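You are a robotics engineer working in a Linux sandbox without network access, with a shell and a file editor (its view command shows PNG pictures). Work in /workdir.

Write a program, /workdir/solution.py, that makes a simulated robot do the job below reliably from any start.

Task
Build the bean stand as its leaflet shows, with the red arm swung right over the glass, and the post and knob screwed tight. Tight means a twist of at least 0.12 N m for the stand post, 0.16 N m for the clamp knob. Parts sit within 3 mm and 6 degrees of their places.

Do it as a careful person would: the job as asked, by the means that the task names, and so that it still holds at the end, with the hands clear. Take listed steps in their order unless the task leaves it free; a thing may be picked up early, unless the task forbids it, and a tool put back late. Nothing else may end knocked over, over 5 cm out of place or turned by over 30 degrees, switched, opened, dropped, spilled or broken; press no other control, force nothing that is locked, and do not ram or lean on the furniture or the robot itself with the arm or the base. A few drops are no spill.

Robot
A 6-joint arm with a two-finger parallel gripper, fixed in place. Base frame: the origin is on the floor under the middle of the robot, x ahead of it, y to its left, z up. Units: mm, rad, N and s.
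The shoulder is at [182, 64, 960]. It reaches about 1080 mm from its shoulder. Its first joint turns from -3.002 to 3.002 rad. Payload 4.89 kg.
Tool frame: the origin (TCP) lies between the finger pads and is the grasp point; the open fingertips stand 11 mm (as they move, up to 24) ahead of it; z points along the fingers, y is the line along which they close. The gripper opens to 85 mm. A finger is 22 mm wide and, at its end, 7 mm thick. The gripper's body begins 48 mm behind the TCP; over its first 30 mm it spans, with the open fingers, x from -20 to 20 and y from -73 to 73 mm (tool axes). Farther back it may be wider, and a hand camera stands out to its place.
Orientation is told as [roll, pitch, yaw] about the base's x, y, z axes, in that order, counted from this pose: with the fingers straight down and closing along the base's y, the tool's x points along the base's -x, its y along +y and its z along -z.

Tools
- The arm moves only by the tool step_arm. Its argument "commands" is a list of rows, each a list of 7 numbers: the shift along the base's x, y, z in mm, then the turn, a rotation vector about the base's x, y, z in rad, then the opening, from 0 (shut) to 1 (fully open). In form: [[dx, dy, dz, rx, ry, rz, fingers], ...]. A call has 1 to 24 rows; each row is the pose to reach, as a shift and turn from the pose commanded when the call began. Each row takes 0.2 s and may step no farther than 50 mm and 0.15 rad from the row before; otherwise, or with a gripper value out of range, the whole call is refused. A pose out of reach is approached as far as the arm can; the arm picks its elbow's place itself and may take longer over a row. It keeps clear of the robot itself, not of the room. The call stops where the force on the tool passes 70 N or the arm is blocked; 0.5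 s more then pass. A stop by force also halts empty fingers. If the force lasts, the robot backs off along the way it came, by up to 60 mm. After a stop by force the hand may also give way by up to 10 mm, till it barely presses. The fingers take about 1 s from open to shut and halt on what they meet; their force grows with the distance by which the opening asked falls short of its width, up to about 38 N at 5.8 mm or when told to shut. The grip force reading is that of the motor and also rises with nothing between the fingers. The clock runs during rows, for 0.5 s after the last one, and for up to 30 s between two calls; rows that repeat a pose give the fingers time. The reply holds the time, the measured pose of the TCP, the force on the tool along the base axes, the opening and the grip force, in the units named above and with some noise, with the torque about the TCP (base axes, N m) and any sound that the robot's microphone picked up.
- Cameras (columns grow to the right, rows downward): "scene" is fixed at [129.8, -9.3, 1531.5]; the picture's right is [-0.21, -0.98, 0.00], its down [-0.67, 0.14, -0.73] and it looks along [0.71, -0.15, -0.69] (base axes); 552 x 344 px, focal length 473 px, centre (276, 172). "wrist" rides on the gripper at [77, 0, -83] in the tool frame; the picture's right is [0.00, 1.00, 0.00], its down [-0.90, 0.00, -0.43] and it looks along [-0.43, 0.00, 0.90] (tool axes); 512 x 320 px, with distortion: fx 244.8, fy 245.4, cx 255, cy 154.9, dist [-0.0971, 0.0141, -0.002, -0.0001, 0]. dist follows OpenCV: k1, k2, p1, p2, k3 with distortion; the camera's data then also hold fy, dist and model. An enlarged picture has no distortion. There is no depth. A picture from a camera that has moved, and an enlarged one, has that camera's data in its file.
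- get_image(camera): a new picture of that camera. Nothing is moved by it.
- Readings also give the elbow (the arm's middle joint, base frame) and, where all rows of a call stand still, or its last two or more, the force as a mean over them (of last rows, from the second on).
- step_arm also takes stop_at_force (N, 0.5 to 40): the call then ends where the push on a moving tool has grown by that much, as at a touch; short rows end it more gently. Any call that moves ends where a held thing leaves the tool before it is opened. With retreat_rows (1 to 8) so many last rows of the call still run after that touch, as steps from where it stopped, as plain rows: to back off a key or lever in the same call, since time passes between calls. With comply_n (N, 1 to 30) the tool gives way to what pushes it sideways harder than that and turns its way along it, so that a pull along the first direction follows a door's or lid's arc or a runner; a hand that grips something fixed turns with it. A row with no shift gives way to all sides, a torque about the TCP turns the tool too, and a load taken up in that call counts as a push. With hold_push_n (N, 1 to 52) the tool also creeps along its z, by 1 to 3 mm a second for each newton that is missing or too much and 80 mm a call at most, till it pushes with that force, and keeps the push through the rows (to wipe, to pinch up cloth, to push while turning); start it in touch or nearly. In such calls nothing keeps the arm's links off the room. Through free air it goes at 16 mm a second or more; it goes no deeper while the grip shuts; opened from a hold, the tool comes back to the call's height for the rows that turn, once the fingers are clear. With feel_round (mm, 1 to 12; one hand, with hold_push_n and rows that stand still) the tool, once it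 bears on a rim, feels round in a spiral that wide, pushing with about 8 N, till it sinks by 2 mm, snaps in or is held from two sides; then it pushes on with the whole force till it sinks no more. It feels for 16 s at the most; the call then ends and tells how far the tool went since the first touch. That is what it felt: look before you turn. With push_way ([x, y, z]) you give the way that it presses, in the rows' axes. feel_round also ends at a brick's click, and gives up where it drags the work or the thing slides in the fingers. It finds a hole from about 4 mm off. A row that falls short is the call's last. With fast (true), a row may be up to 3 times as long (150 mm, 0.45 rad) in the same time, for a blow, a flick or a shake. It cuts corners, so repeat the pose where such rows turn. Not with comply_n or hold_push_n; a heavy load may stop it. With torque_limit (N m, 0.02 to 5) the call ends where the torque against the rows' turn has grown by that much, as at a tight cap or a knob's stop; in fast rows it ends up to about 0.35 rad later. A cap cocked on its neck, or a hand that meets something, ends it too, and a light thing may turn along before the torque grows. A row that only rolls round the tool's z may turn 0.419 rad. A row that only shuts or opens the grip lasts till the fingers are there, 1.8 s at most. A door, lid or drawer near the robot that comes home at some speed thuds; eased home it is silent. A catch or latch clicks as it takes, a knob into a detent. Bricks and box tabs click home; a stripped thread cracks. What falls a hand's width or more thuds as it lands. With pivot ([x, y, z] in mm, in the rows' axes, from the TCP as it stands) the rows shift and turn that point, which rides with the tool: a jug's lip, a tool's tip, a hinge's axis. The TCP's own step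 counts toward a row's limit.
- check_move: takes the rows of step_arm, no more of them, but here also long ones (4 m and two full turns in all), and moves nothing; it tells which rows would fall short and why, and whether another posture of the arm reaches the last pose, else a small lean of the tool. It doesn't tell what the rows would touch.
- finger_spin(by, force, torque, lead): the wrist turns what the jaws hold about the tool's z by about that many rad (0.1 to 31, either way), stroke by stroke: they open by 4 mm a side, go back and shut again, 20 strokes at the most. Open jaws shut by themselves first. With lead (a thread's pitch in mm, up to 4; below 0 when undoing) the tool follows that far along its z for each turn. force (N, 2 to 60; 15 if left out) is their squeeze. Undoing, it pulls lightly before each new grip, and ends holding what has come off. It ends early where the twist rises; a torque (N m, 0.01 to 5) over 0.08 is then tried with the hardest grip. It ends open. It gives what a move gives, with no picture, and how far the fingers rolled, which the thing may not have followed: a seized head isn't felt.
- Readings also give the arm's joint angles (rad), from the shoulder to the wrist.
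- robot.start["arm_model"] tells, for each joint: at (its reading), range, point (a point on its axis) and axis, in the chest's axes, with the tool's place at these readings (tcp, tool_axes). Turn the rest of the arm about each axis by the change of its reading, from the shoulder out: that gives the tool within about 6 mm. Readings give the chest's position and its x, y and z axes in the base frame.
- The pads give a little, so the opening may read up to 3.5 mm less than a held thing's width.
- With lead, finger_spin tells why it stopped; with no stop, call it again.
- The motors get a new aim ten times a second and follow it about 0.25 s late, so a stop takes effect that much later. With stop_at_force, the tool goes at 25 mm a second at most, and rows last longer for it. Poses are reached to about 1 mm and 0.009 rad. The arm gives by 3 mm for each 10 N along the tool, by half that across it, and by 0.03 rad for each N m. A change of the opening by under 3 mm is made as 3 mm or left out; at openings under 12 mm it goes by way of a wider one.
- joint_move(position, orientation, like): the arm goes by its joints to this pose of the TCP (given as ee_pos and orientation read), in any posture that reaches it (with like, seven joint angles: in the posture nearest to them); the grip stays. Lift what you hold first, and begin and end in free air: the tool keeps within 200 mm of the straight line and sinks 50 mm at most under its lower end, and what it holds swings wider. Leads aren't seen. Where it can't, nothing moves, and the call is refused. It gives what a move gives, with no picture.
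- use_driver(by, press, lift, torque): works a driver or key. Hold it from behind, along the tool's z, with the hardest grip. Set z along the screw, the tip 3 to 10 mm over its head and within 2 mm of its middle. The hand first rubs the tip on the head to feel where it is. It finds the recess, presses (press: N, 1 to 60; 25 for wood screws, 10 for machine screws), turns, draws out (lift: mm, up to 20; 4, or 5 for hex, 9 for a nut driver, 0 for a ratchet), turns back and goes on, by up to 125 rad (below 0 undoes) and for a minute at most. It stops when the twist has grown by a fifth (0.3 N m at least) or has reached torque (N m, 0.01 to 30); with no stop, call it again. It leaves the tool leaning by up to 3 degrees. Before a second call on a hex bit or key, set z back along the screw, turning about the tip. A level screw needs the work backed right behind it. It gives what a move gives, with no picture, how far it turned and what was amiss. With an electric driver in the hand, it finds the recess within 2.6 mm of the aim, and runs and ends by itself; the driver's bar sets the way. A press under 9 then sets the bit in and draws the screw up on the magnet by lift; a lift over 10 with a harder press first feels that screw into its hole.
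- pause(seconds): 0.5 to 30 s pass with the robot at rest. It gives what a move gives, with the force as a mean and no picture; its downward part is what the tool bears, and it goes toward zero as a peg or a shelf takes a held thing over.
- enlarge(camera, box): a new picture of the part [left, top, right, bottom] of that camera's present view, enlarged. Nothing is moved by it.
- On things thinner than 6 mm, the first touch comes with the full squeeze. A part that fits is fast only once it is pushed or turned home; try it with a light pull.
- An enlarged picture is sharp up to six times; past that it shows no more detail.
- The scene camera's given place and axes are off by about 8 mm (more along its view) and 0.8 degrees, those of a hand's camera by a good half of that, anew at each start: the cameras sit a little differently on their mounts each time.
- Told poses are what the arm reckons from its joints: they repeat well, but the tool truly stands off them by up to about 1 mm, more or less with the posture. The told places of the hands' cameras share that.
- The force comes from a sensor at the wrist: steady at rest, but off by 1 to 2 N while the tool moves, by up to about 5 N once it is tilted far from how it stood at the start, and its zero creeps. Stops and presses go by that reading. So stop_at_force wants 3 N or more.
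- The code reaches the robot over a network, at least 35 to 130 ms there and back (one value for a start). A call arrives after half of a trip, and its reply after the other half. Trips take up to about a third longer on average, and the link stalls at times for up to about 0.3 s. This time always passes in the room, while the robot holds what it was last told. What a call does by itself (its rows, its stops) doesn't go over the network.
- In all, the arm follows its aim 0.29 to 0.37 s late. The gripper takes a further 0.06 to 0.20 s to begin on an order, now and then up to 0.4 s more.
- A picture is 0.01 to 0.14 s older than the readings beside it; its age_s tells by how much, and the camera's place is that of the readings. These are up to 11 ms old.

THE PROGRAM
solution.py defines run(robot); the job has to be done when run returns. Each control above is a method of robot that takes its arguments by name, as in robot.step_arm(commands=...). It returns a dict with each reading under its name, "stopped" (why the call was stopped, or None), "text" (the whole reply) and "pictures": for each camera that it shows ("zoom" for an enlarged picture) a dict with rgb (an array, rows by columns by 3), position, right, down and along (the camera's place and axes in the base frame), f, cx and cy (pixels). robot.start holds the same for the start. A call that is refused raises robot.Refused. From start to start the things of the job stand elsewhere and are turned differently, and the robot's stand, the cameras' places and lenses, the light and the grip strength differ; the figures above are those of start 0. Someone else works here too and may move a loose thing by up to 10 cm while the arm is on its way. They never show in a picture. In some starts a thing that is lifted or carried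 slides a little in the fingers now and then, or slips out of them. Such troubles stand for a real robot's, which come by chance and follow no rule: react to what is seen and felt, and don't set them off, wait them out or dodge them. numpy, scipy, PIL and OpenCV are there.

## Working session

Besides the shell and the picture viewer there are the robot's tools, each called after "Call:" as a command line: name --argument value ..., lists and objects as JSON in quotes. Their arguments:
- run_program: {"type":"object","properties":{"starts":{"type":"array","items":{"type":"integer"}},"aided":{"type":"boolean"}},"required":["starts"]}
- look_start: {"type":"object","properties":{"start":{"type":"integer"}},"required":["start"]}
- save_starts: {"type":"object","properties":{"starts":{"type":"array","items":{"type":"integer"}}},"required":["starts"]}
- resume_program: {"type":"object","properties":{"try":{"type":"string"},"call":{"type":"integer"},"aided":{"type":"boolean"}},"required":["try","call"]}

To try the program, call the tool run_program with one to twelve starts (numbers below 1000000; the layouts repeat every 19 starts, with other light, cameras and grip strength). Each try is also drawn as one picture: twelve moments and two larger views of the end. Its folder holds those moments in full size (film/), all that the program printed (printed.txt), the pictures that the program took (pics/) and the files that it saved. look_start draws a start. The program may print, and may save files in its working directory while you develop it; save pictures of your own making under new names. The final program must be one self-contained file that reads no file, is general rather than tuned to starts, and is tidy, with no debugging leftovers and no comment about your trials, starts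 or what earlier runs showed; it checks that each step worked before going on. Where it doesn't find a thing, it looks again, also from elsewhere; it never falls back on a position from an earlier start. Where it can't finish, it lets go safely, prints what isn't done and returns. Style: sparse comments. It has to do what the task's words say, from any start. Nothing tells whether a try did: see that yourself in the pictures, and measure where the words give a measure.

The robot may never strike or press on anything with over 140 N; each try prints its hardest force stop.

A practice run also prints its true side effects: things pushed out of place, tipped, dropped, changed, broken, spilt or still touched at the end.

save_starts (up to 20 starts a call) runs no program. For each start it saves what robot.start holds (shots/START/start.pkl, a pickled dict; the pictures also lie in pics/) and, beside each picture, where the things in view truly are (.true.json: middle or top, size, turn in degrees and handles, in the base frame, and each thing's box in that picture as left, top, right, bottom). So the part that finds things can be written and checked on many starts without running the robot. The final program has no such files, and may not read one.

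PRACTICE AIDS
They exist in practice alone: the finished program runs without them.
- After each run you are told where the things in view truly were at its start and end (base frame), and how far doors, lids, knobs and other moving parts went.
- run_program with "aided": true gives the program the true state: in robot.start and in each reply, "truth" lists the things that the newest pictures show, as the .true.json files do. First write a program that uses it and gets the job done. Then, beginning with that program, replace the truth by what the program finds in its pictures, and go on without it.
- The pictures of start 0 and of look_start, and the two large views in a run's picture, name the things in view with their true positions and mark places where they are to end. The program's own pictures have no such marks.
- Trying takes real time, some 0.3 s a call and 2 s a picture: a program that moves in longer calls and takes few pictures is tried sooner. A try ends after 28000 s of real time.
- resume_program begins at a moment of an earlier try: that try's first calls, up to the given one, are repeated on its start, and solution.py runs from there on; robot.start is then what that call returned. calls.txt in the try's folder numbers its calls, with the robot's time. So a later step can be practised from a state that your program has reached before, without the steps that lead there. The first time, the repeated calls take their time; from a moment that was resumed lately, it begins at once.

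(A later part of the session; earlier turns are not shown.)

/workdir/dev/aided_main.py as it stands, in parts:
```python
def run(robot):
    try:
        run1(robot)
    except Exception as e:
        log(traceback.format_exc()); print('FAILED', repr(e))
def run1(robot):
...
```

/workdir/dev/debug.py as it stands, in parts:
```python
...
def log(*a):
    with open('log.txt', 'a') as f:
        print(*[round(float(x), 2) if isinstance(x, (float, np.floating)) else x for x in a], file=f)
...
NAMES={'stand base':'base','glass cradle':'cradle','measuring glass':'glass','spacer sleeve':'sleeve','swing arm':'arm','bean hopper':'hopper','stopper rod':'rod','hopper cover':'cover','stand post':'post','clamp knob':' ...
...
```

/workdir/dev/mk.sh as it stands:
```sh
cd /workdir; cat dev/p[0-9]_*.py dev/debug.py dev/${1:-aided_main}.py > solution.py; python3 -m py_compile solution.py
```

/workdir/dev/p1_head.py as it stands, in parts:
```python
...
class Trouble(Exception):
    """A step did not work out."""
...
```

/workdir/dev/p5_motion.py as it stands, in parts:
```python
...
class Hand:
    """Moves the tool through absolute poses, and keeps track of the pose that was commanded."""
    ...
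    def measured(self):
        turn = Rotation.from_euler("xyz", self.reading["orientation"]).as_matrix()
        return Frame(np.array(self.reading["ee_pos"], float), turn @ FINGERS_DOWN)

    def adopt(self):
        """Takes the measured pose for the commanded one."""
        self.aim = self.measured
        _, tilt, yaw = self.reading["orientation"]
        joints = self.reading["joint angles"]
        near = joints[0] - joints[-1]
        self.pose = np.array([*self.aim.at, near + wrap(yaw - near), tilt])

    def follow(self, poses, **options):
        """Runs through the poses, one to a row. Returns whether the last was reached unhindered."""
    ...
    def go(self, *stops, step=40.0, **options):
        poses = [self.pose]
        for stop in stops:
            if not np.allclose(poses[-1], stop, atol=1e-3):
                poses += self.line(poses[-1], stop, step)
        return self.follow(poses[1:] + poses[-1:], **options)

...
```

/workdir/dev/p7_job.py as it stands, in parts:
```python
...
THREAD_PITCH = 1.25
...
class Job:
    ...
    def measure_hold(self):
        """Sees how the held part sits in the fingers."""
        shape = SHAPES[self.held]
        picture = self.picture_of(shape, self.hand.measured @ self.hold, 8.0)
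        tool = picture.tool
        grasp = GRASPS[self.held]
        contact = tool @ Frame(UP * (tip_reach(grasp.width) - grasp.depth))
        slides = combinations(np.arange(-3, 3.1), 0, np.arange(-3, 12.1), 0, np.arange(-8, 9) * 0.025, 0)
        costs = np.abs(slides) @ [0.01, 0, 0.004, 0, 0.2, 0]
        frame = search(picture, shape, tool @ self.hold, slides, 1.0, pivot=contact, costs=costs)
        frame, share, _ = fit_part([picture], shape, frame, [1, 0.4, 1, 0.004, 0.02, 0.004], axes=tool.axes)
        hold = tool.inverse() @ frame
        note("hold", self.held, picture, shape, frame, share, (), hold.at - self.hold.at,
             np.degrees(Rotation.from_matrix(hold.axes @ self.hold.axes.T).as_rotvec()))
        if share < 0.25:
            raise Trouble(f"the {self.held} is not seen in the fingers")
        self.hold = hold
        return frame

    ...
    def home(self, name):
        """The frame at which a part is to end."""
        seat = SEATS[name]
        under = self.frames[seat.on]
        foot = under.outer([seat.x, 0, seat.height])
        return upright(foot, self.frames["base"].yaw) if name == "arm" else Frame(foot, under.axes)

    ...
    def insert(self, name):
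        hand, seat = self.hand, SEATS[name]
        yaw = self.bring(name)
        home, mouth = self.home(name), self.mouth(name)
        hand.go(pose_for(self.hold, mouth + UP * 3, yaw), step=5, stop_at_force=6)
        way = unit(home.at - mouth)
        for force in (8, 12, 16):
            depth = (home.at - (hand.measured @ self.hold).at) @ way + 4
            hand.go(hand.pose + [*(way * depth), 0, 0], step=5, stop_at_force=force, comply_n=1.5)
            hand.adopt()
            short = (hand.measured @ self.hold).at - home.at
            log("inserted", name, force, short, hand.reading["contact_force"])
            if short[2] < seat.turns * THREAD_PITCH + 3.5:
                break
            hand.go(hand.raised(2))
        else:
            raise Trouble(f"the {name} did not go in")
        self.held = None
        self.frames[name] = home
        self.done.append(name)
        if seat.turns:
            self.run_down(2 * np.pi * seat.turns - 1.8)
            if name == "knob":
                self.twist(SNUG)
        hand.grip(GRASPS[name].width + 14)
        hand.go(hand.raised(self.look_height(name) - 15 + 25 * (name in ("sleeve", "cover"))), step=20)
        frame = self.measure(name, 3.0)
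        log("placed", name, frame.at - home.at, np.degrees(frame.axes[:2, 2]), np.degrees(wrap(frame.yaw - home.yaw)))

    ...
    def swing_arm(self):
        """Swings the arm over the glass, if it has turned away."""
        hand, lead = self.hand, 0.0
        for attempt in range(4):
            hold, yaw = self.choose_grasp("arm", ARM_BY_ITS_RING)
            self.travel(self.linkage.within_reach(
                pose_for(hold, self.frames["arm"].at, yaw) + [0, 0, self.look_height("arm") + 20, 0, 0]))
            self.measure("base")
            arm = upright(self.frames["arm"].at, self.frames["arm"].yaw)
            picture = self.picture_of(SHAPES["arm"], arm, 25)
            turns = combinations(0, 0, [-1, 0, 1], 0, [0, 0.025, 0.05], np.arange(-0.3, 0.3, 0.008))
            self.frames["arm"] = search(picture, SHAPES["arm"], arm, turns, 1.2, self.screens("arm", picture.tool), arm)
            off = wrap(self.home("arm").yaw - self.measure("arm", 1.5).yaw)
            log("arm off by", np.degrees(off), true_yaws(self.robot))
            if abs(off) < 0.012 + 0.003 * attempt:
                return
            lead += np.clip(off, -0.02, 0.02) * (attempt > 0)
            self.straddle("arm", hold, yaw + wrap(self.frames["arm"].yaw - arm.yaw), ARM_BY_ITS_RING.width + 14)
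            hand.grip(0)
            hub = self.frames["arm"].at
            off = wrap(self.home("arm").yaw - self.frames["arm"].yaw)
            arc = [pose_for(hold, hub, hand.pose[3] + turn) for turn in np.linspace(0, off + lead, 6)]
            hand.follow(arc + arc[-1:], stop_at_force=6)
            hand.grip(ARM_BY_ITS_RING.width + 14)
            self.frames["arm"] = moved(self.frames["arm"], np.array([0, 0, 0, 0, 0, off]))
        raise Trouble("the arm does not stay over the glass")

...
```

Call:
run_program --starts '[19,20,21,22]' --aided true

```text
start 19: the program ran to its end; ended at 829 s after 452 calls; force stops 0; side effects: none; picture: runs/020_start19/film.png
truly, at the start (base frame, mm): stand base middle [928.0, 89.0, 741.0], turned -51.0 degrees; glass cradle middle [988.0, -206.0, 742.0], turned -1.0 degrees; measuring glass middle [1019.0, -63.0, 763.0], turned -11.0 degrees; spacer sleeve middle [940.0, -95.0, 745.0], turned 146.0 degrees; swing arm middle [806.0, 40.0, 741.0], turned -70.0 degrees; bean hopper middle [641.0, 1.0, 772.0], turned -46.0 degrees; stopper rod middle [720.0, 140.0, 806.0], turned -45.0 degrees; hopper cover middle [759.0, -117.0, 742.0], turned -127.0 degrees; stand post middle [679.0, 99.0, 800.0], turned -45.0 degrees; clamp knob middle [690.0, -80.0, 741.0], turned -117.0 degrees; blue bulb adapter middle [528.0, 172.0, 777.0], turned -45.0 degrees; green bulb adapter middle [585.0, 228.0, 777.0], turned -45.0 degrees; red bulb middle [467.0, 233.0, 772.0], turned -45.0 degrees; blue bulb middle [524.0, 289.0, 772.0], turned -45.0 degrees; dome night light middle [407.0, 293.0, 773.0], turned -45.0 degrees; yellow bulb adapter middle [463.0, 350.0, 777.0], turned -45.0 degrees
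truly, at the end (base frame, mm): stand base middle [928.0, 90.0, 741.0], turned -51.0 degrees; glass cradle middle [957.0, 55.0, 756.0], turned 15.0 degrees; measuring glass middle [956.0, 56.0, 781.0], turned -4.0 degrees; spacer sleeve middle [894.0, 133.0, 830.0], turned 161.0 degrees; swing arm middle [927.0, 91.0, 854.0], turned -51.0 degrees; bean hopper middle [957.0, 55.0, 868.0], turned -39.0 degrees; stopper rod middle [957.0, 54.0, 900.0], turned -50.0 degrees; hopper cover middle [958.0, 54.0, 917.0], turned -112.0 degrees; stand post middle [894.0, 132.0, 810.0], turned -64.0 degrees; clamp knob middle [894.0, 132.0, 878.0], turned -96.0 degrees; bean stand leaflet middle [1056.0, 215.0, 863.0], turned -45.0 degrees; lens box middle [1092.0, -209.0, 739.0], turned 43.0 degrees; parcel tape roll middle [1301.0, 14.0, 754.0], turned 135.0 degrees; fuse box middle [1025.0, -276.0, 739.0], turned 39.0 degrees
truly, parts that move: brown mailer left inner wall turns from 90 (shut) to 0 (open) degrees: 0 at the start, 0 to 0 on the way, 0 at the end; brown mailer left wall top turns from 90 (shut) to 0 (open) degrees: 0 at the start, 0 to 0 on the way, 0 at the end; brown mailer left outer wall turns from 90 (shut) to 0 (open) degrees: -0 at the start, -0 to -0 on the way, -0 at the end; brown mailer left back ear turns from 90 (shut) to 0 (open) degrees: 0 at the start, 0 to 0 on the way, 0 at the end; brown mailer left front ear turns from 90 (shut) to 0 (open) degrees: -0 at the start, -0 to -0 on the way, -0 at the end
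ALL DONE

start 20: the program ran to its end; ended at 311 s after 195 calls; force stops 0; side effects: bs spacer is still touched; picture: runs/020_start20/film.png
truly, at the start (base frame, mm): stand base middle [796.0, 103.0, 741.0], turned -57.0 degrees; glass cradle middle [967.0, -42.0, 742.0], turned 51.0 degrees; measuring glass middle [856.0, -104.0, 763.0], turned -6.0 degrees; spacer sleeve middle [685.0, 327.0, 745.0], turned -40.0 degrees; swing arm middle [744.0, -8.0, 741.0], turned -43.0 degrees; bean hopper middle [609.0, 39.0, 772.0], turned 7.0 degrees; stopper rod middle [614.0, 175.0, 806.0], turned -45.0 degrees; hopper cover middle [782.0, -162.0, 742.0], turned 143.0 degrees; stand post middle [573.0, 134.0, 800.0], turned -45.0 degrees; clamp knob middle [703.0, -85.0, 741.0], turned -122.0 degrees; green bulb adapter middle [479.0, 264.0, 777.0], turned -45.0 degrees; blue bulb adapter middle [422.0, 207.0, 777.0], turned -45.0 degrees; blue bulb middle [418.0, 325.0, 772.0], turned -45.0 degrees; red bulb middle [361.0, 268.0, 772.0], turned -45.0 degrees; yellow bulb adapter middle [357.0, 385.0, 777.0], turned -45.0 degrees; dome night light middle [301.0, 329.0, 773.0], turned -45.0 degrees
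truly, at the end (base frame, mm): stand base middle [796.0, 103.0, 741.0], turned -57.0 degrees; glass cradle middle [821.0, 65.0, 756.0], turned 56.0 degrees; measuring glass middle [822.0, 65.0, 781.0], turned 6.0 degrees; spacer sleeve middle [767.0, 149.0, 879.0], turned -70.0 degrees; swing arm middle [744.0, -8.0, 741.0], turned -43.0 degrees; bean hopper middle [609.0, 39.0, 772.0], turned 7.0 degrees; stopper rod middle [614.0, 175.0, 806.0], turned -45.0 degrees; hopper cover middle [782.0, -162.0, 742.0], turned 143.0 degrees; stand post middle [766.0, 149.0, 810.0], turned -66.0 degrees; clamp knob middle [703.0, -85.0, 741.0], turned -122.0 degrees; bean stand leaflet middle [952.0, 239.0, 863.0], turned -45.0 degrees; green bulb adapter middle [479.0, 264.0, 777.0], turned -45.0 degrees; blue bulb adapter middle [422.0, 207.0, 777.0], turned -45.0 degrees; blue bulb middle [418.0, 325.0, 772.0], turned -45.0 degrees; lens box middle [986.0, -173.0, 739.0], turned 43.0 degrees; red bulb middle [361.0, 268.0, 772.0], turned -45.0 degrees
truly, parts that move: brown mailer left inner wall turns from 90 (shut) to 0 (open) degrees: 0 at the start, 0 to 0 on the way, 0 at the end; brown mailer left wall top turns from 90 (shut) to 0 (open) degrees: 0 at the start, 0 to 0 on the way, 0 at the end; brown mailer left front ear turns from 90 (shut) to 0 (open) degrees: -0 at the start, -0 to -0 on the way, -0 at the end; brown mailer left outer wall turns from 90 (shut) to 0 (open) degrees: -0 at the start, -0 to -0 on the way, -0 at the end; brown mailer left back ear turns from 90 (shut) to 0 (open) degrees: 0 at the start, 0 to 0 on the way, 0 at the end; brown mailer left lid wing turns from 90 (shut) to 0 (open) degrees: 0 at the start, 0 to 0 on the way, 0 at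 the end
FAILED Trouble('the sleeve did not go in')

start 21: the program ran to its end; ended at 800 s after 427 calls; force stops 0; side effects: none; picture: runs/020_start21/film.png
truly, at the start (base frame, mm): stand base middle [869.0, -2.0, 741.0], turned -50.0 degrees; glass cradle middle [999.0, -150.0, 742.0], turned -169.0 degrees; measuring glass middle [842.0, -130.0, 763.0], turned 124.0 degrees; spacer sleeve middle [724.0, 14.0, 745.0], turned -174.0 degrees; swing arm middle [683.0, -67.0, 741.0], turned -45.0 degrees; bean hopper middle [666.0, 215.0, 772.0], turned -55.0 degrees; stopper rod middle [649.0, 69.0, 806.0], turned -45.0 degrees; hopper cover middle [877.0, -272.0, 742.0], turned 2.0 degrees; stand post middle [608.0, 28.0, 800.0], turned -45.0 degrees; clamp knob middle [725.0, -210.0, 741.0], turned 147.0 degrees; green bulb adapter middle [514.0, 158.0, 777.0], turned -45.0 degrees; blue bulb middle [453.0, 218.0, 772.0], turned -45.0 degrees; blue bulb adapter middle [457.0, 101.0, 777.0], turned -45.0 degrees; yellow bulb adapter middle [392.0, 279.0, 777.0], turned -45.0 degrees; red bulb middle [397.0, 162.0, 772.0], turned -45.0 degrees; dome night light middle [336.0, 223.0, 773.0], turned -45.0 degrees
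truly, at the end (base frame, mm): stand base middle [869.0, -2.0, 741.0], turned -50.0 degrees; glass cradle middle [898.0, -37.0, 756.0], turned -104.0 degrees; measuring glass middle [898.0, -37.0, 781.0], turned 132.0 degrees; spacer sleeve middle [833.0, 40.0, 830.0], turned -178.0 degrees; swing arm middle [868.0, -1.0, 854.0], turned -50.0 degrees; bean hopper middle [898.0, -37.0, 868.0], turned -75.0 degrees; stopper rod middle [898.0, -38.0, 900.0], turned -50.0 degrees; hopper cover middle [899.0, -38.0, 917.0], turned 18.0 degrees; stand post middle [833.0, 40.0, 810.0], turned -71.0 degrees; clamp knob middle [833.0, 40.0, 878.0], turned 171.0 degrees; bean stand leaflet middle [959.0, 162.0, 863.0], turned -45.0 degrees; lens box middle [1022.0, -279.0, 739.0], turned 43.0 degrees; fuse box middle [955.0, -346.0, 739.0], turned 39.0 degrees; parcel tape roll middle [1230.0, -57.0, 754.0], turned 135.0 degrees
truly, parts that move: brown mailer left inner wall turns from 90 (shut) to 0 (open) degrees: 0 at the start, 0 to 0 on the way, 0 at the end; brown mailer left wall top turns from 90 (shut) to 0 (open) degrees: 0 at the start, 0 to 0 on the way, 0 at the end; brown mailer left back ear turns from 90 (shut) to 0 (open) degrees: 0 at the start, 0 to 0 on the way, 0 at the end; brown mailer left lid wing turns from 90 (shut) to 0 (open) degrees: 0 at the start, 0 to 0 on the way, 0 at the end; brown mailer left outer wall turns from 90 (shut) to 0 (open) degrees: -0 at the start, -0 to -0 on the way, -0 at the end; brown mailer left front ear turns from 90 (shut) to 0 (open) degrees: -0 at the start, -0 to -0 on the way, -0 at the end
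ALL DONE

start 22: the program ran to its end; ended at 797 s after 435 calls; force stops 1, the hardest at 76 N; side effects: none; picture: runs/020_start22/film.png
truly, at the start (base frame, mm): stand base middle [770.0, 41.0, 741.0], turned -36.0 degrees; glass cradle middle [894.0, -58.0, 742.0], turned 134.0 degrees; measuring glass middle [904.0, -204.0, 763.0], turned -97.0 degrees; spacer sleeve middle [559.0, -82.0, 745.0], turned -108.0 degrees; swing arm middle [692.0, -104.0, 741.0], turned 57.0 degrees; bean hopper middle [642.0, -24.0, 772.0], turned 124.0 degrees; stopper rod middle [578.0, 69.0, 806.0], turned -45.0 degrees; hopper cover middle [769.0, -267.0, 742.0], turned 42.0 degrees; stand post middle [537.0, 28.0, 800.0], turned -45.0 degrees; clamp knob middle [619.0, -199.0, 741.0], turned -161.0 degrees; blue bulb adapter middle [387.0, 101.0, 777.0], turned -45.0 degrees; green bulb adapter middle [443.0, 158.0, 777.0], turned -45.0 degrees; red bulb middle [326.0, 162.0, 772.0], turned -45.0 degrees; blue bulb middle [383.0, 218.0, 772.0], turned -45.0 degrees; dome night light middle [265.0, 223.0, 773.0], turned -45.0 degrees; yellow bulb adapter middle [322.0, 279.0, 777.0], turned -45.0 degrees
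truly, at the end (base frame, mm): stand base middle [770.0, 41.0, 741.0], turned -36.0 degrees; glass cradle middle [807.0, 14.0, 756.0], turned 123.0 degrees; measuring glass middle [808.0, 14.0, 781.0], turned -87.0 degrees; spacer sleeve middle [726.0, 74.0, 830.0], turned -163.0 degrees; swing arm middle [769.0, 43.0, 854.0], turned -36.0 degrees; bean hopper middle [808.0, 15.0, 868.0], turned 135.0 degrees; stopper rod middle [809.0, 15.0, 900.0], turned -44.0 degrees; hopper cover middle [810.0, 15.0, 917.0], turned 63.0 degrees; stand post middle [726.0, 74.0, 810.0], turned -67.0 degrees; clamp knob middle [726.0, 74.0, 878.0], turned -131.0 degrees; bean stand leaflet middle [926.0, 134.0, 863.0], turned -45.0 degrees; lens box middle [951.0, -279.0, 739.0], turned 43.0 degrees; parcel tape roll middle [1160.0, -57.0, 754.0], turned 135.0 degrees
truly, parts that move: brown mailer left inner wall turns from 90 (shut) to 0 (open) degrees: 0 at the start, 0 to 0 on the way, 0 at the end; brown mailer left wall top turns from 90 (shut) to 0 (open) degrees: 0 at the start, 0 to 0 on the way, 0 at the end; brown mailer left outer wall turns from 90 (shut) to 0 (open) degrees: -0 at the start, -0 to -0 on the way, -0 at the end; brown mailer left back ear turns from 90 (shut) to 0 (open) degrees: 0 at the start, 0 to 0 on the way, 0 at the end; brown mailer left lid wing turns from 90 (shut) to 0 (open) degrees: 0 at the start, 0 to 0 on the way, 0 at the end; brown mailer left front ear turns from 90 (shut) to 0 (open) degrees: -0 at the start, -0 to -0 on the way, -0 at the end
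ALL DONE
```

```bash
cd /workdir && cat > dev/sum.sh <<'EOF'
for d in /workdir/runs/$1*; do echo "== $d"; grep -E "${2:-calibrated|inserted [a-z]* 1|tightened|arm off|MOVED|DROPPED|RETRY|Trouble|Error}" $d/log.txt | cut -c1-${3:-260}; done; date
EOF
sh dev/sum.sh 020
```

```text
== /workdir/runs/020_start19
calibrated [-2.57  2.68  3.86] [-0.11 -0.03 -0.32] 730.27 0.13 [('cover', 6), ('knob', 10), ('sleeve', 2)]
tightened post 0.15 {'base': -51.0, 'post': -64.0, 'arm': -70.0, 'knob': -117.0}
arm off by 1.9 {'base': -51.0, 'post': -64.0, 'arm': -53.0, 'knob': -83.0}
arm off by 0.17 {'base': -51.0, 'post': -64.0, 'arm': -51.0, 'knob': -83.0}
tightened knob 0.27 {'base': -51.0, 'post': -64.0, 'arm': -52.0, 'knob': -96.0}
arm off by 1.18 {'base': -51.0, 'post': -64.0, 'arm': -52.0, 'knob': -96.0}
arm off by 0.02 {'base': -51.0, 'post': -64.0, 'arm': -51.0, 'knob': -96.0}
== /workdir/runs/020_start20
calibrated [ 2.17 -0.23 11.01] [ 0.27 -0.01  0.38] 730.69 0.12 [('cover', 5), ('knob', 10)]
tightened post 0.23 {'base': -57.0, 'post': -66.0, 'arm': -43.0, 'knob': -122.0}
inserted sleeve 12 [ 0.39 -0.03 46.77] [-1.2, 0.8, 1.2]
inserted sleeve 16 [ 1.12 -0.03 47.16] [-2.4, 0.4, 6.1]
    raise Trouble(f"the {name} did not go in")
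<run_path>.Trouble: the sleeve did not go in
== /workdir/runs/020_start21
calibrated [ 2.49 -2.7  -0.08] [0.2  0.07 0.04] 729.82 0.1 [('knob', 2), ('sleeve', 7)]
tightened post 0.3 {'base': -49.0, 'post': -70.0, 'arm': -45.0, 'knob': 147.0}
arm off by 4.42 {'base': -49.0, 'post': -70.0, 'arm': -54.0, 'knob': -176.0}
arm off by 0.2 {'base': -49.0, 'post': -70.0, 'arm': -50.0, 'knob': -176.0}
tightened knob 0.27 {'base': -50.0, 'post': -71.0, 'arm': -51.0, 'knob': 171.0}
arm off by 0.96 {'base': -50.0, 'post': -71.0, 'arm': -51.0, 'knob': 171.0}
arm off by 0.09 {'base': -50.0, 'post': -71.0, 'arm': -50.0, 'knob': 171.0}
== /workdir/runs/020_start22
calibrated [ 5.   -1.01 -9.86] [-0.1   0.21  0.36] 731.19 0.13 [('cover', 4), ('knob', 10), ('sleeve', 3)]
tightened post 0.27 {'base': -36.0, 'post': -67.0, 'arm': 57.0, 'knob': -161.0}
arm off by 6.59 {'base': -36.0, 'post': -67.0, 'arm': -43.0, 'knob': -119.0}
arm off by -0.17 {'base': -36.0, 'post': -67.0, 'arm': -36.0, 'knob': -119.0}
tightened knob 0.28 {'base': -36.0, 'post': -67.0, 'arm': -37.0, 'knob': -131.0}
arm off by 0.7 {'base': -36.0, 'post': -67.0, 'arm': -37.0, 'knob': -131.0}
arm off by -0.75 {'base': -36.0, 'post': -67.0, 'arm': -36.0, 'knob': -131.0}
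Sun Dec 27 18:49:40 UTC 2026
```

```bash
cd /workdir && grep -n -i -E "force|stop" runs/020_start22/printed.txt | head; grep -v "step_arm$\|pause$\|enlarge$\|get_image$" runs/020_start22/calls.txt | head; grep -E "twist|inserted|gripped|over seat" runs/020_start22/log.txt | cut -c1-200; echo;  tail -22 runs/020_start20/log.txt | head -14| cut -c1-200; grep twist runs/020_start19/log.txt; tail -8 runs/020_start20/calls.txt
```

```text
121 208.9 s finger_spin
122 216.6 s finger_spin
232 438.3 s finger_spin
233 508.0 s finger_spin
234 529.5 s finger_spin
gripped cradle [ 0.76 -0.29  0.85] 58.0 35.6 [0.03 0.  ]
over seat cradle [ 0.37 -0.54  4.89] [-0.15  0.04] [-0.16  0.  ]
inserted cradle 8 [ 0.43 -0.09 -0.49] [-0.5, 0.7, 1.5]
gripped glass [ 0.2  -0.58  1.32] 55.2 12.6 [-0.39  0.  ]
over seat glass [ 0.7  -0.31  4.75] [-0.4  0.1] [-0.16  0.  ]
inserted glass 8 [0.98 0.46 1.09] [-0.2, 0.6, 1.8]
gripped post [ 0.61  0.34 -0.77] 12.0 35.4 [0.29 0.  ]
over seat post [-0.28 -0.53  4.09] [-0.03 -0.24] [-0.09 -0.  ]
inserted post 8 [-0.23  0.09  3.56] [-0.7, 0.2, 1.9]
  twist [0.02 0.01 0.01 0.01 0.01 0.01 0.12 0.17 0.17 0.21 0.27] [-0.5, 0.1, -0.4]
gripped sleeve [ 1.06 -0.03 -0.04] 22.1 35.8 [0.87 0.  ]
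over seat sleeve [ 0.18 -0.36  5.32] [-0.84  0.33] [-0.09 -0.02]
inserted sleeve 8 [ 0.47  0.04 -1.34] [-1.4, 0.3, 5.7]
gripped arm [ 0.02  0.88 -0.2 ] 13.9 35.8 [ 0.99 -0.42]
over seat arm [ 0.45 -0.88  4.5 ] [ 0.01 -0.32] [-0.64 -0.42]
inserted arm 8 [-0.07 -0.37 -1.19] [-0.4, 0.1, 5.6]
gripped knob [ 0.56 -0.37  0.28] 35.5 35.8 [-0.57  0.  ]
over seat knob [ 0.03 -0.38  4.82] [0.26 0.04] [-0.09  0.  ]
inserted knob 8 [-0.07 -0.28  5.99] [-0.5, -0.4, 0.8]
  twist on [0.05 0.04 0.05 0.05 0.05 0.03 0.06 0.05 0.06 0.05 0.03 0.05 0.   0.05 0.05] [-0.4, 0.1, 0.2]
  twist [-0.02 -0.01  0.01 -0.01  0.15] [-3.0, -1.5, 0.9]
  twist [0.28] [-3.9, -1.1, 0.6]
gripped hopper [-0.05 -0.35  0.63] 55.6 35.9 [-0.27  0.  ]
over seat hopper [-0.48  0.11  3.71] [ 0.31 -0.56] [-0.16 -0.01]
inserted hopper 8 [ 0.18  0.3  -1.48] [-0.3, -0.1, 5.1]
gripped rod [-0.22 -0.45 -0.  ] 12.0 35.7 [-0.13  0.  ]
over seat rod [-0.1  -0.54 60.72] [-0.01 -0.04] [-0.16  0.  ]
inserted rod 8 [ 0.29  0.35 -1.09] [-0.1, 0.0, 5.7]
gripped cover [ 0.24 -0.72  0.58] 22.8 36.0 [-0.54  0.  ]
over seat cover [ 0.81 -0.54  4.79] [-0.34 -0.2 ] [-0.16  0.  ]
inserted cover 8 [ 0.51  0.02 -0.82] [1.5, 0.1, 5.8]

placed post [0.1  0.05 1.1 ]
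  [22] measure sleeve [685.47 327.49 730.86] 0.98 [0. 0.] [0.47 0.49 0.17]
  [23] measure sleeve [685.32 327.78 731.06] 0.97 [0. 0.] [-0.15  0.29  0.2 ]
gripped sleeve [ 0.42  0.12 -0.22] 20.9 33.0 [0.55 0.  ]
  [24] measure post [765.95 149.05 745.76] 0.83 [0. 0.] [ 0.34 -0.22 -0.36]
  [25] hold sleeve [810.51 150.66 892.79] 0.97 [0.54 0.09 0.46] [-0.01  1.17  0.  ]
  [26] hold sleeve [766.15 149.27 883.06] 0.97 [ 0.19  0.01 -0.65] [-0.01 -1.25  0.  ]
over seat sleeve [0.21 0.21 5.1 ] [-1.07  0.07] [ 0.02 -0.02]
inserted sleeve 8 [ 0.66  0.27 46.96] [-0.5, 0.6, -0.8]
inserted sleeve 12 [ 0.39 -0.03 46.77] [-1.2, 0.8, 1.2]
inserted sleeve 16 [ 1.12 -0.03 47.16] [-2.4, 0.4, 6.1]
Traceback (most recent call last):
  File "solution.py", line 1175, in run
    run1(robot)
188 301.8 s enlarge
189 303.0 s step_arm
190 304.9 s step_arm
191 306.0 s step_arm
192 307.2 s step_arm
193 308.3 s step_arm
194 309.6 s step_arm
195 310.7 s step_arm
```

View /workdir/runs/020_start22/film.png

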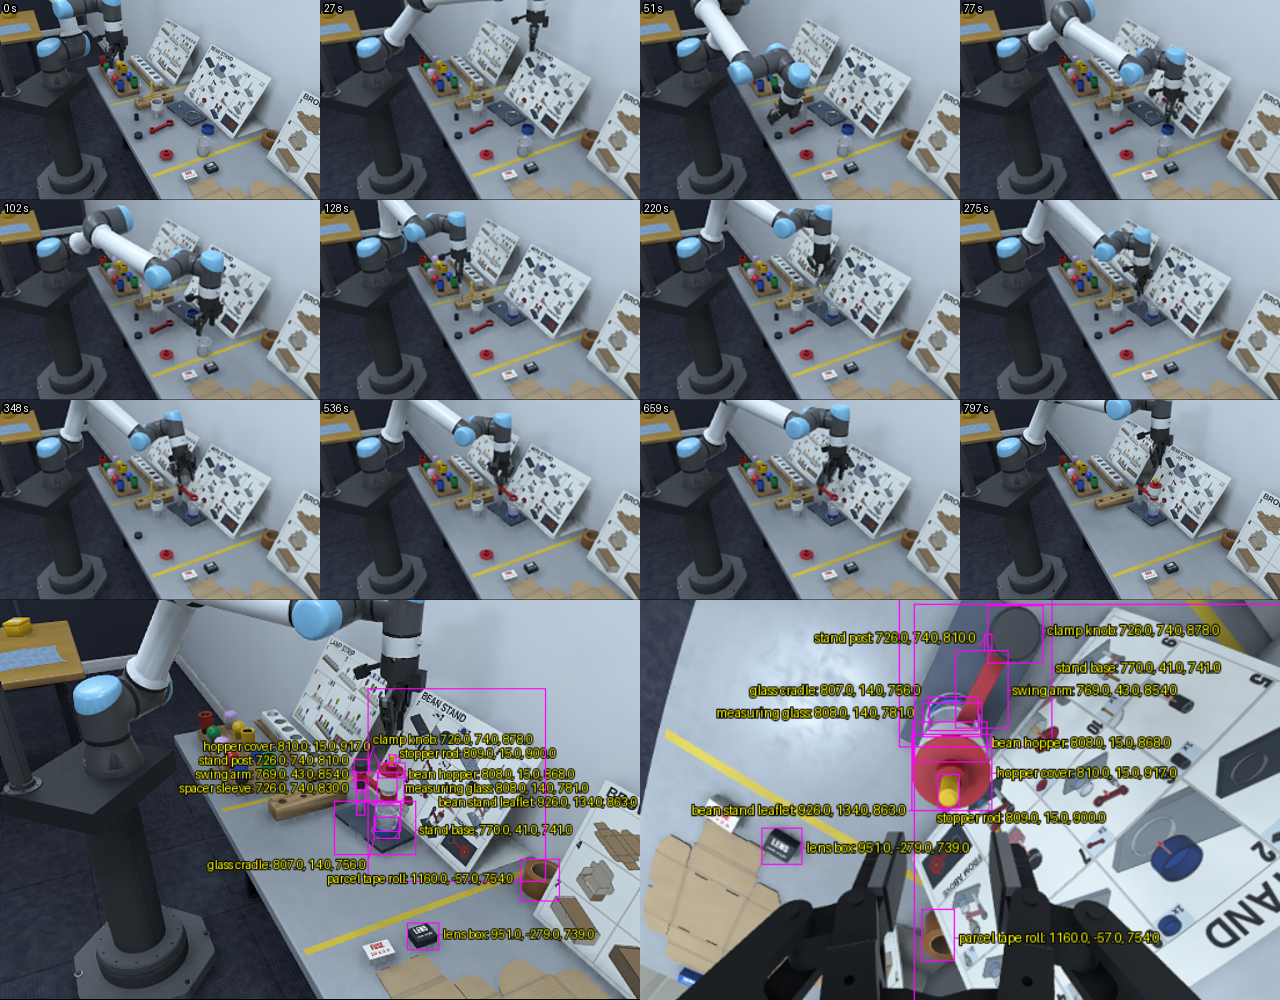

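```bash
cd /workdir && grep -n -i -E "stop|way" runs/020_start22/log.txt | cut -c1-250; head -3 runs/020_start22/log.txt | cut -c1-200; head -75 runs/020_start22/calls.txt | tr '\n' ';'; cat runs/020_start22/printed.txt
```

```text
calibrated [ 5.   -1.01 -9.86] [-0.1   0.21  0.36] 731.19 0.13 [('cover', 4), ('knob', 10), ('sleeve', 3)]
  [1] measure cradle [894.89 -57.98 731.16] 0.93 [0. 0.] [ 0.89  0.02 -0.04]
  [2] measure cradle [894.61 -58.16 731.32] 0.93 [0. 0.] [-0.28 -0.18  0.16]
1 1.8 s step_arm;2 3.5 s step_arm;3 3.5 s get_image;4 4.7 s step_arm;5 4.7 s get_image;6 6.7 s step_arm;7 6.7 s get_image;8 7.8 s step_arm;9 7.9 s get_image;10 9.8 s step_arm;11 9.9 s get_image;12 11.0 s step_arm;13 11.1 s get_image;14 13.2 s step_arm;15 13.3 s get_image;16 14.4 s step_arm;17 14.4 s get_image;18 16.6 s step_arm;19 16.6 s get_image;20 17.8 s step_arm;21 17.8 s get_image;22 19.9 s step_arm;23 20.0 s get_image;24 21.1 s step_arm;25 21.2 s get_image;26 23.3 s step_arm;27 23.4 s get_image;28 24.5 s step_arm;29 24.6 s get_image;30 27.0 s step_arm;31 27.1 s get_image;32 28.2 s step_arm;33 28.3 s get_image;34 30.6 s step_arm;35 30.7 s get_image;36 31.7 s step_arm;37 31.8 s get_image;38 31.8 s get_image;39 36.3 s step_arm;40 37.4 s step_arm;41 37.5 s enlarge;42 37.6 s enlarge;43 39.9 s step_arm;44 39.9 s enlarge;45 40.0 s enlarge;46 44.1 s step_arm;47 44.2 s enlarge;48 44.2 s enlarge;49 46.8 s step_arm;50 46.9 s enlarge;51 46.9 s enlarge;52 51.0 s step_arm;53 51.2 s enlarge;54 53.9 s step_arm;55 54.0 s enlarge;56 58.3 s step_arm;57 58.4 s enlarge;58 58.4 s enlarge;59 61.0 s step_arm;60 61.0 s enlarge;61 61.1 s enlarge;62 65.0 s step_arm;63 65.1 s enlarge;64 65.2 s enlarge;65 67.7 s step_arm;66 67.8 s enlarge;67 67.9 s enlarge;68 71.6 s step_arm;69 76.8 s step_arm;70 77.7 s step_arm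;71 77.8 s get_image;72 77.9 s enlarge;73 79.3 s step_arm;74 81.2 s step_arm;75 81.3 s enlarge;ALL DONE
```

```bash
cd /workdir && python3 - <<'EOF'
p='dev/debug.py'; s=open(p).read()
s=s.replace('''def run(robot):
    try:
        run1(robot)''','''class Spy:
    def __init__(self, robot): self.r = robot; self.n = 0
    def __getattr__(self, k):
        v = getattr(self.r, k)
        if k in ('start', 'Refused'): return v
        def call(**kw):
            out = v(**kw); self.n += 1
            if out.get('stopped') and 'as much as was asked' not in out['stopped']:
                log("STOP", self.n, k, out.get('t'), out.get('ee_pos'), out['stopped'][:170])
            snd = [l for l in out['text'].splitlines() if 'sound' in l or 'heard' in l]
            if snd: log("SOUND", self.n, k, out.get('t'), snd)
            return out
        return call
def run(robot):
    try:
        run1(Spy(robot))''')
open(p,'w').write(s)
EOF
cat > dev/exp1.py <<'EOF'
def run(robot):
    h = Hand(robot); h.order = 0.0
    top = h.pose.copy()
    for off in ((0.8, 0), (1.5, 0), (0, -1.5), (-1.5, 1), (0, 1.8)):
        p = top + [*off, 0, 0, 0]
        h.go(p + [0, 0, 5, 0, 0], p)
        ok = h.go(p - [0, 0, 45, 0, 0], step=5, stop_at_force=6)
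        log(off, ok, h.measured.at - top[:3])
        if not ok:
            t = h.reading['t']
            h.follow([h.pose] * 4, hold_push_n=8, feel_round=2.5, push_way=[0, 0, -1])
            log('   felt', h.reading['t'] - t, h.measured.at - top[:3], h.reading['contact_force'], h.reading['text'].splitlines()[-2:])
            h.adopt()
        h.go([*h.pose[:2], top[2], *top[3:]], step=10)
        log([t['centre'] for t in robot.get_image(camera='wrist')['truth'] if NAMES.get(t['name']) in ('base', 'post', 'sleeve')])
EOF
sh dev/mk.sh exp1
```

```text
(no output)
```

Call:
resume_program --try "020_start20" --call 188 --aided true

```text
start 20: the program ran to its end; ended at 355 s after 24 calls; force stops 0; side effects: bs spacer is still touched; picture: runs/021_start20/film.png
truly, at the start (base frame, mm): stand base middle [796.0, 103.0, 741.0], turned -57.0 degrees; glass cradle middle [967.0, -42.0, 742.0], turned 51.0 degrees; measuring glass middle [856.0, -104.0, 763.0], turned -6.0 degrees; spacer sleeve middle [685.0, 327.0, 745.0], turned -40.0 degrees; swing arm middle [744.0, -8.0, 741.0], turned -43.0 degrees; bean hopper middle [609.0, 39.0, 772.0], turned 7.0 degrees; stopper rod middle [614.0, 175.0, 806.0], turned -45.0 degrees; hopper cover middle [782.0, -162.0, 742.0], turned 143.0 degrees; stand post middle [573.0, 134.0, 800.0], turned -45.0 degrees; clamp knob middle [703.0, -85.0, 741.0], turned -122.0 degrees; green bulb adapter middle [479.0, 264.0, 777.0], turned -45.0 degrees; blue bulb adapter middle [422.0, 207.0, 777.0], turned -45.0 degrees; blue bulb middle [418.0, 325.0, 772.0], turned -45.0 degrees; red bulb middle [361.0, 268.0, 772.0], turned -45.0 degrees; yellow bulb adapter middle [357.0, 385.0, 777.0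], turned -45.0 degrees; dome night light middle [301.0, 329.0, 773.0], turned -45.0 degrees
truly, at the end (base frame, mm): stand base middle [796.0, 103.0, 741.0], turned -57.0 degrees; glass cradle middle [821.0, 65.0, 756.0], turned 56.0 degrees; measuring glass middle [822.0, 65.0, 781.0], turned 6.0 degrees; spacer sleeve middle [765.0, 149.0, 897.0], turned -70.0 degrees; swing arm middle [744.0, -8.0, 741.0], turned -43.0 degrees; bean hopper middle [609.0, 39.0, 772.0], turned 7.0 degrees; stopper rod middle [614.0, 175.0, 806.0], turned -45.0 degrees; hopper cover middle [782.0, -162.0, 742.0], turned 143.0 degrees; stand post middle [766.0, 149.0, 810.0], turned -66.0 degrees; clamp knob middle [703.0, -85.0, 741.0], turned -122.0 degrees; bean stand leaflet middle [952.0, 239.0, 863.0], turned -45.0 degrees; green bulb adapter middle [479.0, 264.0, 777.0], turned -45.0 degrees; blue bulb adapter middle [422.0, 207.0, 777.0], turned -45.0 degrees; blue bulb middle [418.0, 325.0, 772.0], turned -45.0 degrees; lens box middle [986.0, -173.0, 739.0], turned 43.0 degrees; red bulb middle [361.0, 268.0, 772.0], turned -45.0 degrees
truly, parts that move: brown mailer left inner wall turns from 90 (shut) to 0 (open) degrees: 0 at the start, 0 to 0 on the way, 0 at the end; brown mailer left front ear turns from 90 (shut) to 0 (open) degrees: -0 at the start, -0 to -0 on the way, -0 at the end; brown mailer left outer wall turns from 90 (shut) to 0 (open) degrees: -0 at the start, -0 to -0 on the way, -0 at the end; brown mailer left back ear turns from 90 (shut) to 0 (open) degrees: 0 at the start, 0 to 0 on the way, 0 at the end; brown mailer left lid wing turns from 90 (shut) to 0 (open) degrees: 0 at the start, 0 to 0 on the way, 0 at the end
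```

```bash
cd /workdir && cat runs/021*/log.txt | cut -c1-460
```

```text
(0.8, 0) True [  0.2   0.1 -45.7]
[[796.0, 103.0, 741.0], [766.0, 149.0, 897.0], [766.0, 149.0, 810.0]]
(1.5, 0) False [  1.1   0.4 -18.9]
   felt 4.9 [  0.4   0.2 -66.8] [0.3, 0.1, 0.6] ['chest axes: [[1.0, 0.0, 0.0], [0.0, 1.0, 0.0], [0.0, 0.0, 1.0]]', 'stopped in row 4: it sank and bears again, or is held from two sides; the commanded pose is now the measured one']
[[796.0, 103.0, 741.0], [766.0, 149.0, 897.0], [766.0, 149.0, 810.0]]
(0, -1.5) False [  0.5  -0.9 -19.2]
   felt 6.3 [  0.2  -0.5 -66.8] [0.6, 0.7, 0.6] ['chest axes: [[1.0, 0.0, 0.0], [0.0, 1.0, 0.0], [0.0, 0.0, 1.0]]', 'stopped in row 4: it sank and bears again, or is held from two sides; the commanded pose is now the measured one']
[[796.0, 103.0, 741.0], [766.0, 148.0, 897.0], [766.0, 149.0, 810.0]]
(-1.5, 1) False [ -0.7   1.  -18.9]
   felt 5.7 [ -0.2   0.2 -66.9] [0.1, 0.2, 2.0] ['chest axes: [[1.0, 0.0, 0.0], [0.0, 1.0, 0.0], [0.0, 0.0, 1.0]]', 'stopped in row 4: it sank and bears again, or is held from two sides; the commanded pose is now the measured one']
[[796.0, 103.0, 741.0], [765.0, 149.0, 897.0], [766.0, 149.0, 810.0]]
(0, 1.8) False [  0.2   0.9 -19.3]
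   felt 6.2 [ -0.1  -0.2 -66.8] [0.6, 0.1, 1.3] ['chest axes: [[1.0, 0.0, 0.0], [0.0, 1.0, 0.0], [0.0, 0.0, 1.0]]', 'stopped in row 4: it sank and bears again, or is held from two sides; the commanded pose is now the measured one']
[[796.0, 103.0, 741.0], [765.0, 149.0, 897.0], [766.0, 149.0, 810.0]]
```

```bash
cd /workdir && python3 - <<'EOF'
p='dev/p7_job.py'; s=open(p).read()
a=s.index("        for force in (8, 12, 16):"); b=s.index("        self.held = None\n        self.frames[name] = home")
s=s[:a]+'''        for attempt in range(4):
            depth = (home.at - (hand.measured @ self.hold).at) @ way + 4
            if attempt % 2 == 0:
                hand.go(hand.pose + [*(way * depth), 0, 0], step=5, stop_at_force=8, comply_n=1.5)
            else:
                hand.follow([hand.pose] * 4, hold_push_n=8, feel_round=1.5 + attempt, push_way=[*map(float, way)])
            hand.adopt()
            short = (hand.measured @ self.hold).at - home.at
            log("inserted", name, attempt, short, hand.reading["contact_force"])
            if short[2] < seat.turns * THREAD_PITCH + 3.5:
                break
        else:
            raise Trouble(f"the {name} did not go in")
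'''+s[b:]
s=s.replace("[0.01, 0, 0.004, 0, 0.2, 0]","[0.01, 0, 0.004, 0, 0.6, 0]")
open(p,'w').write(s)
EOF
sed -i 's/inserted \[a-z\]\* 1|tightened|arm off|/inserted [a-z]* [123]|STOP|SOUND|/; s/calibrated|//' dev/sum.sh; sh dev/mk.sh
```

```text
(no output)
```

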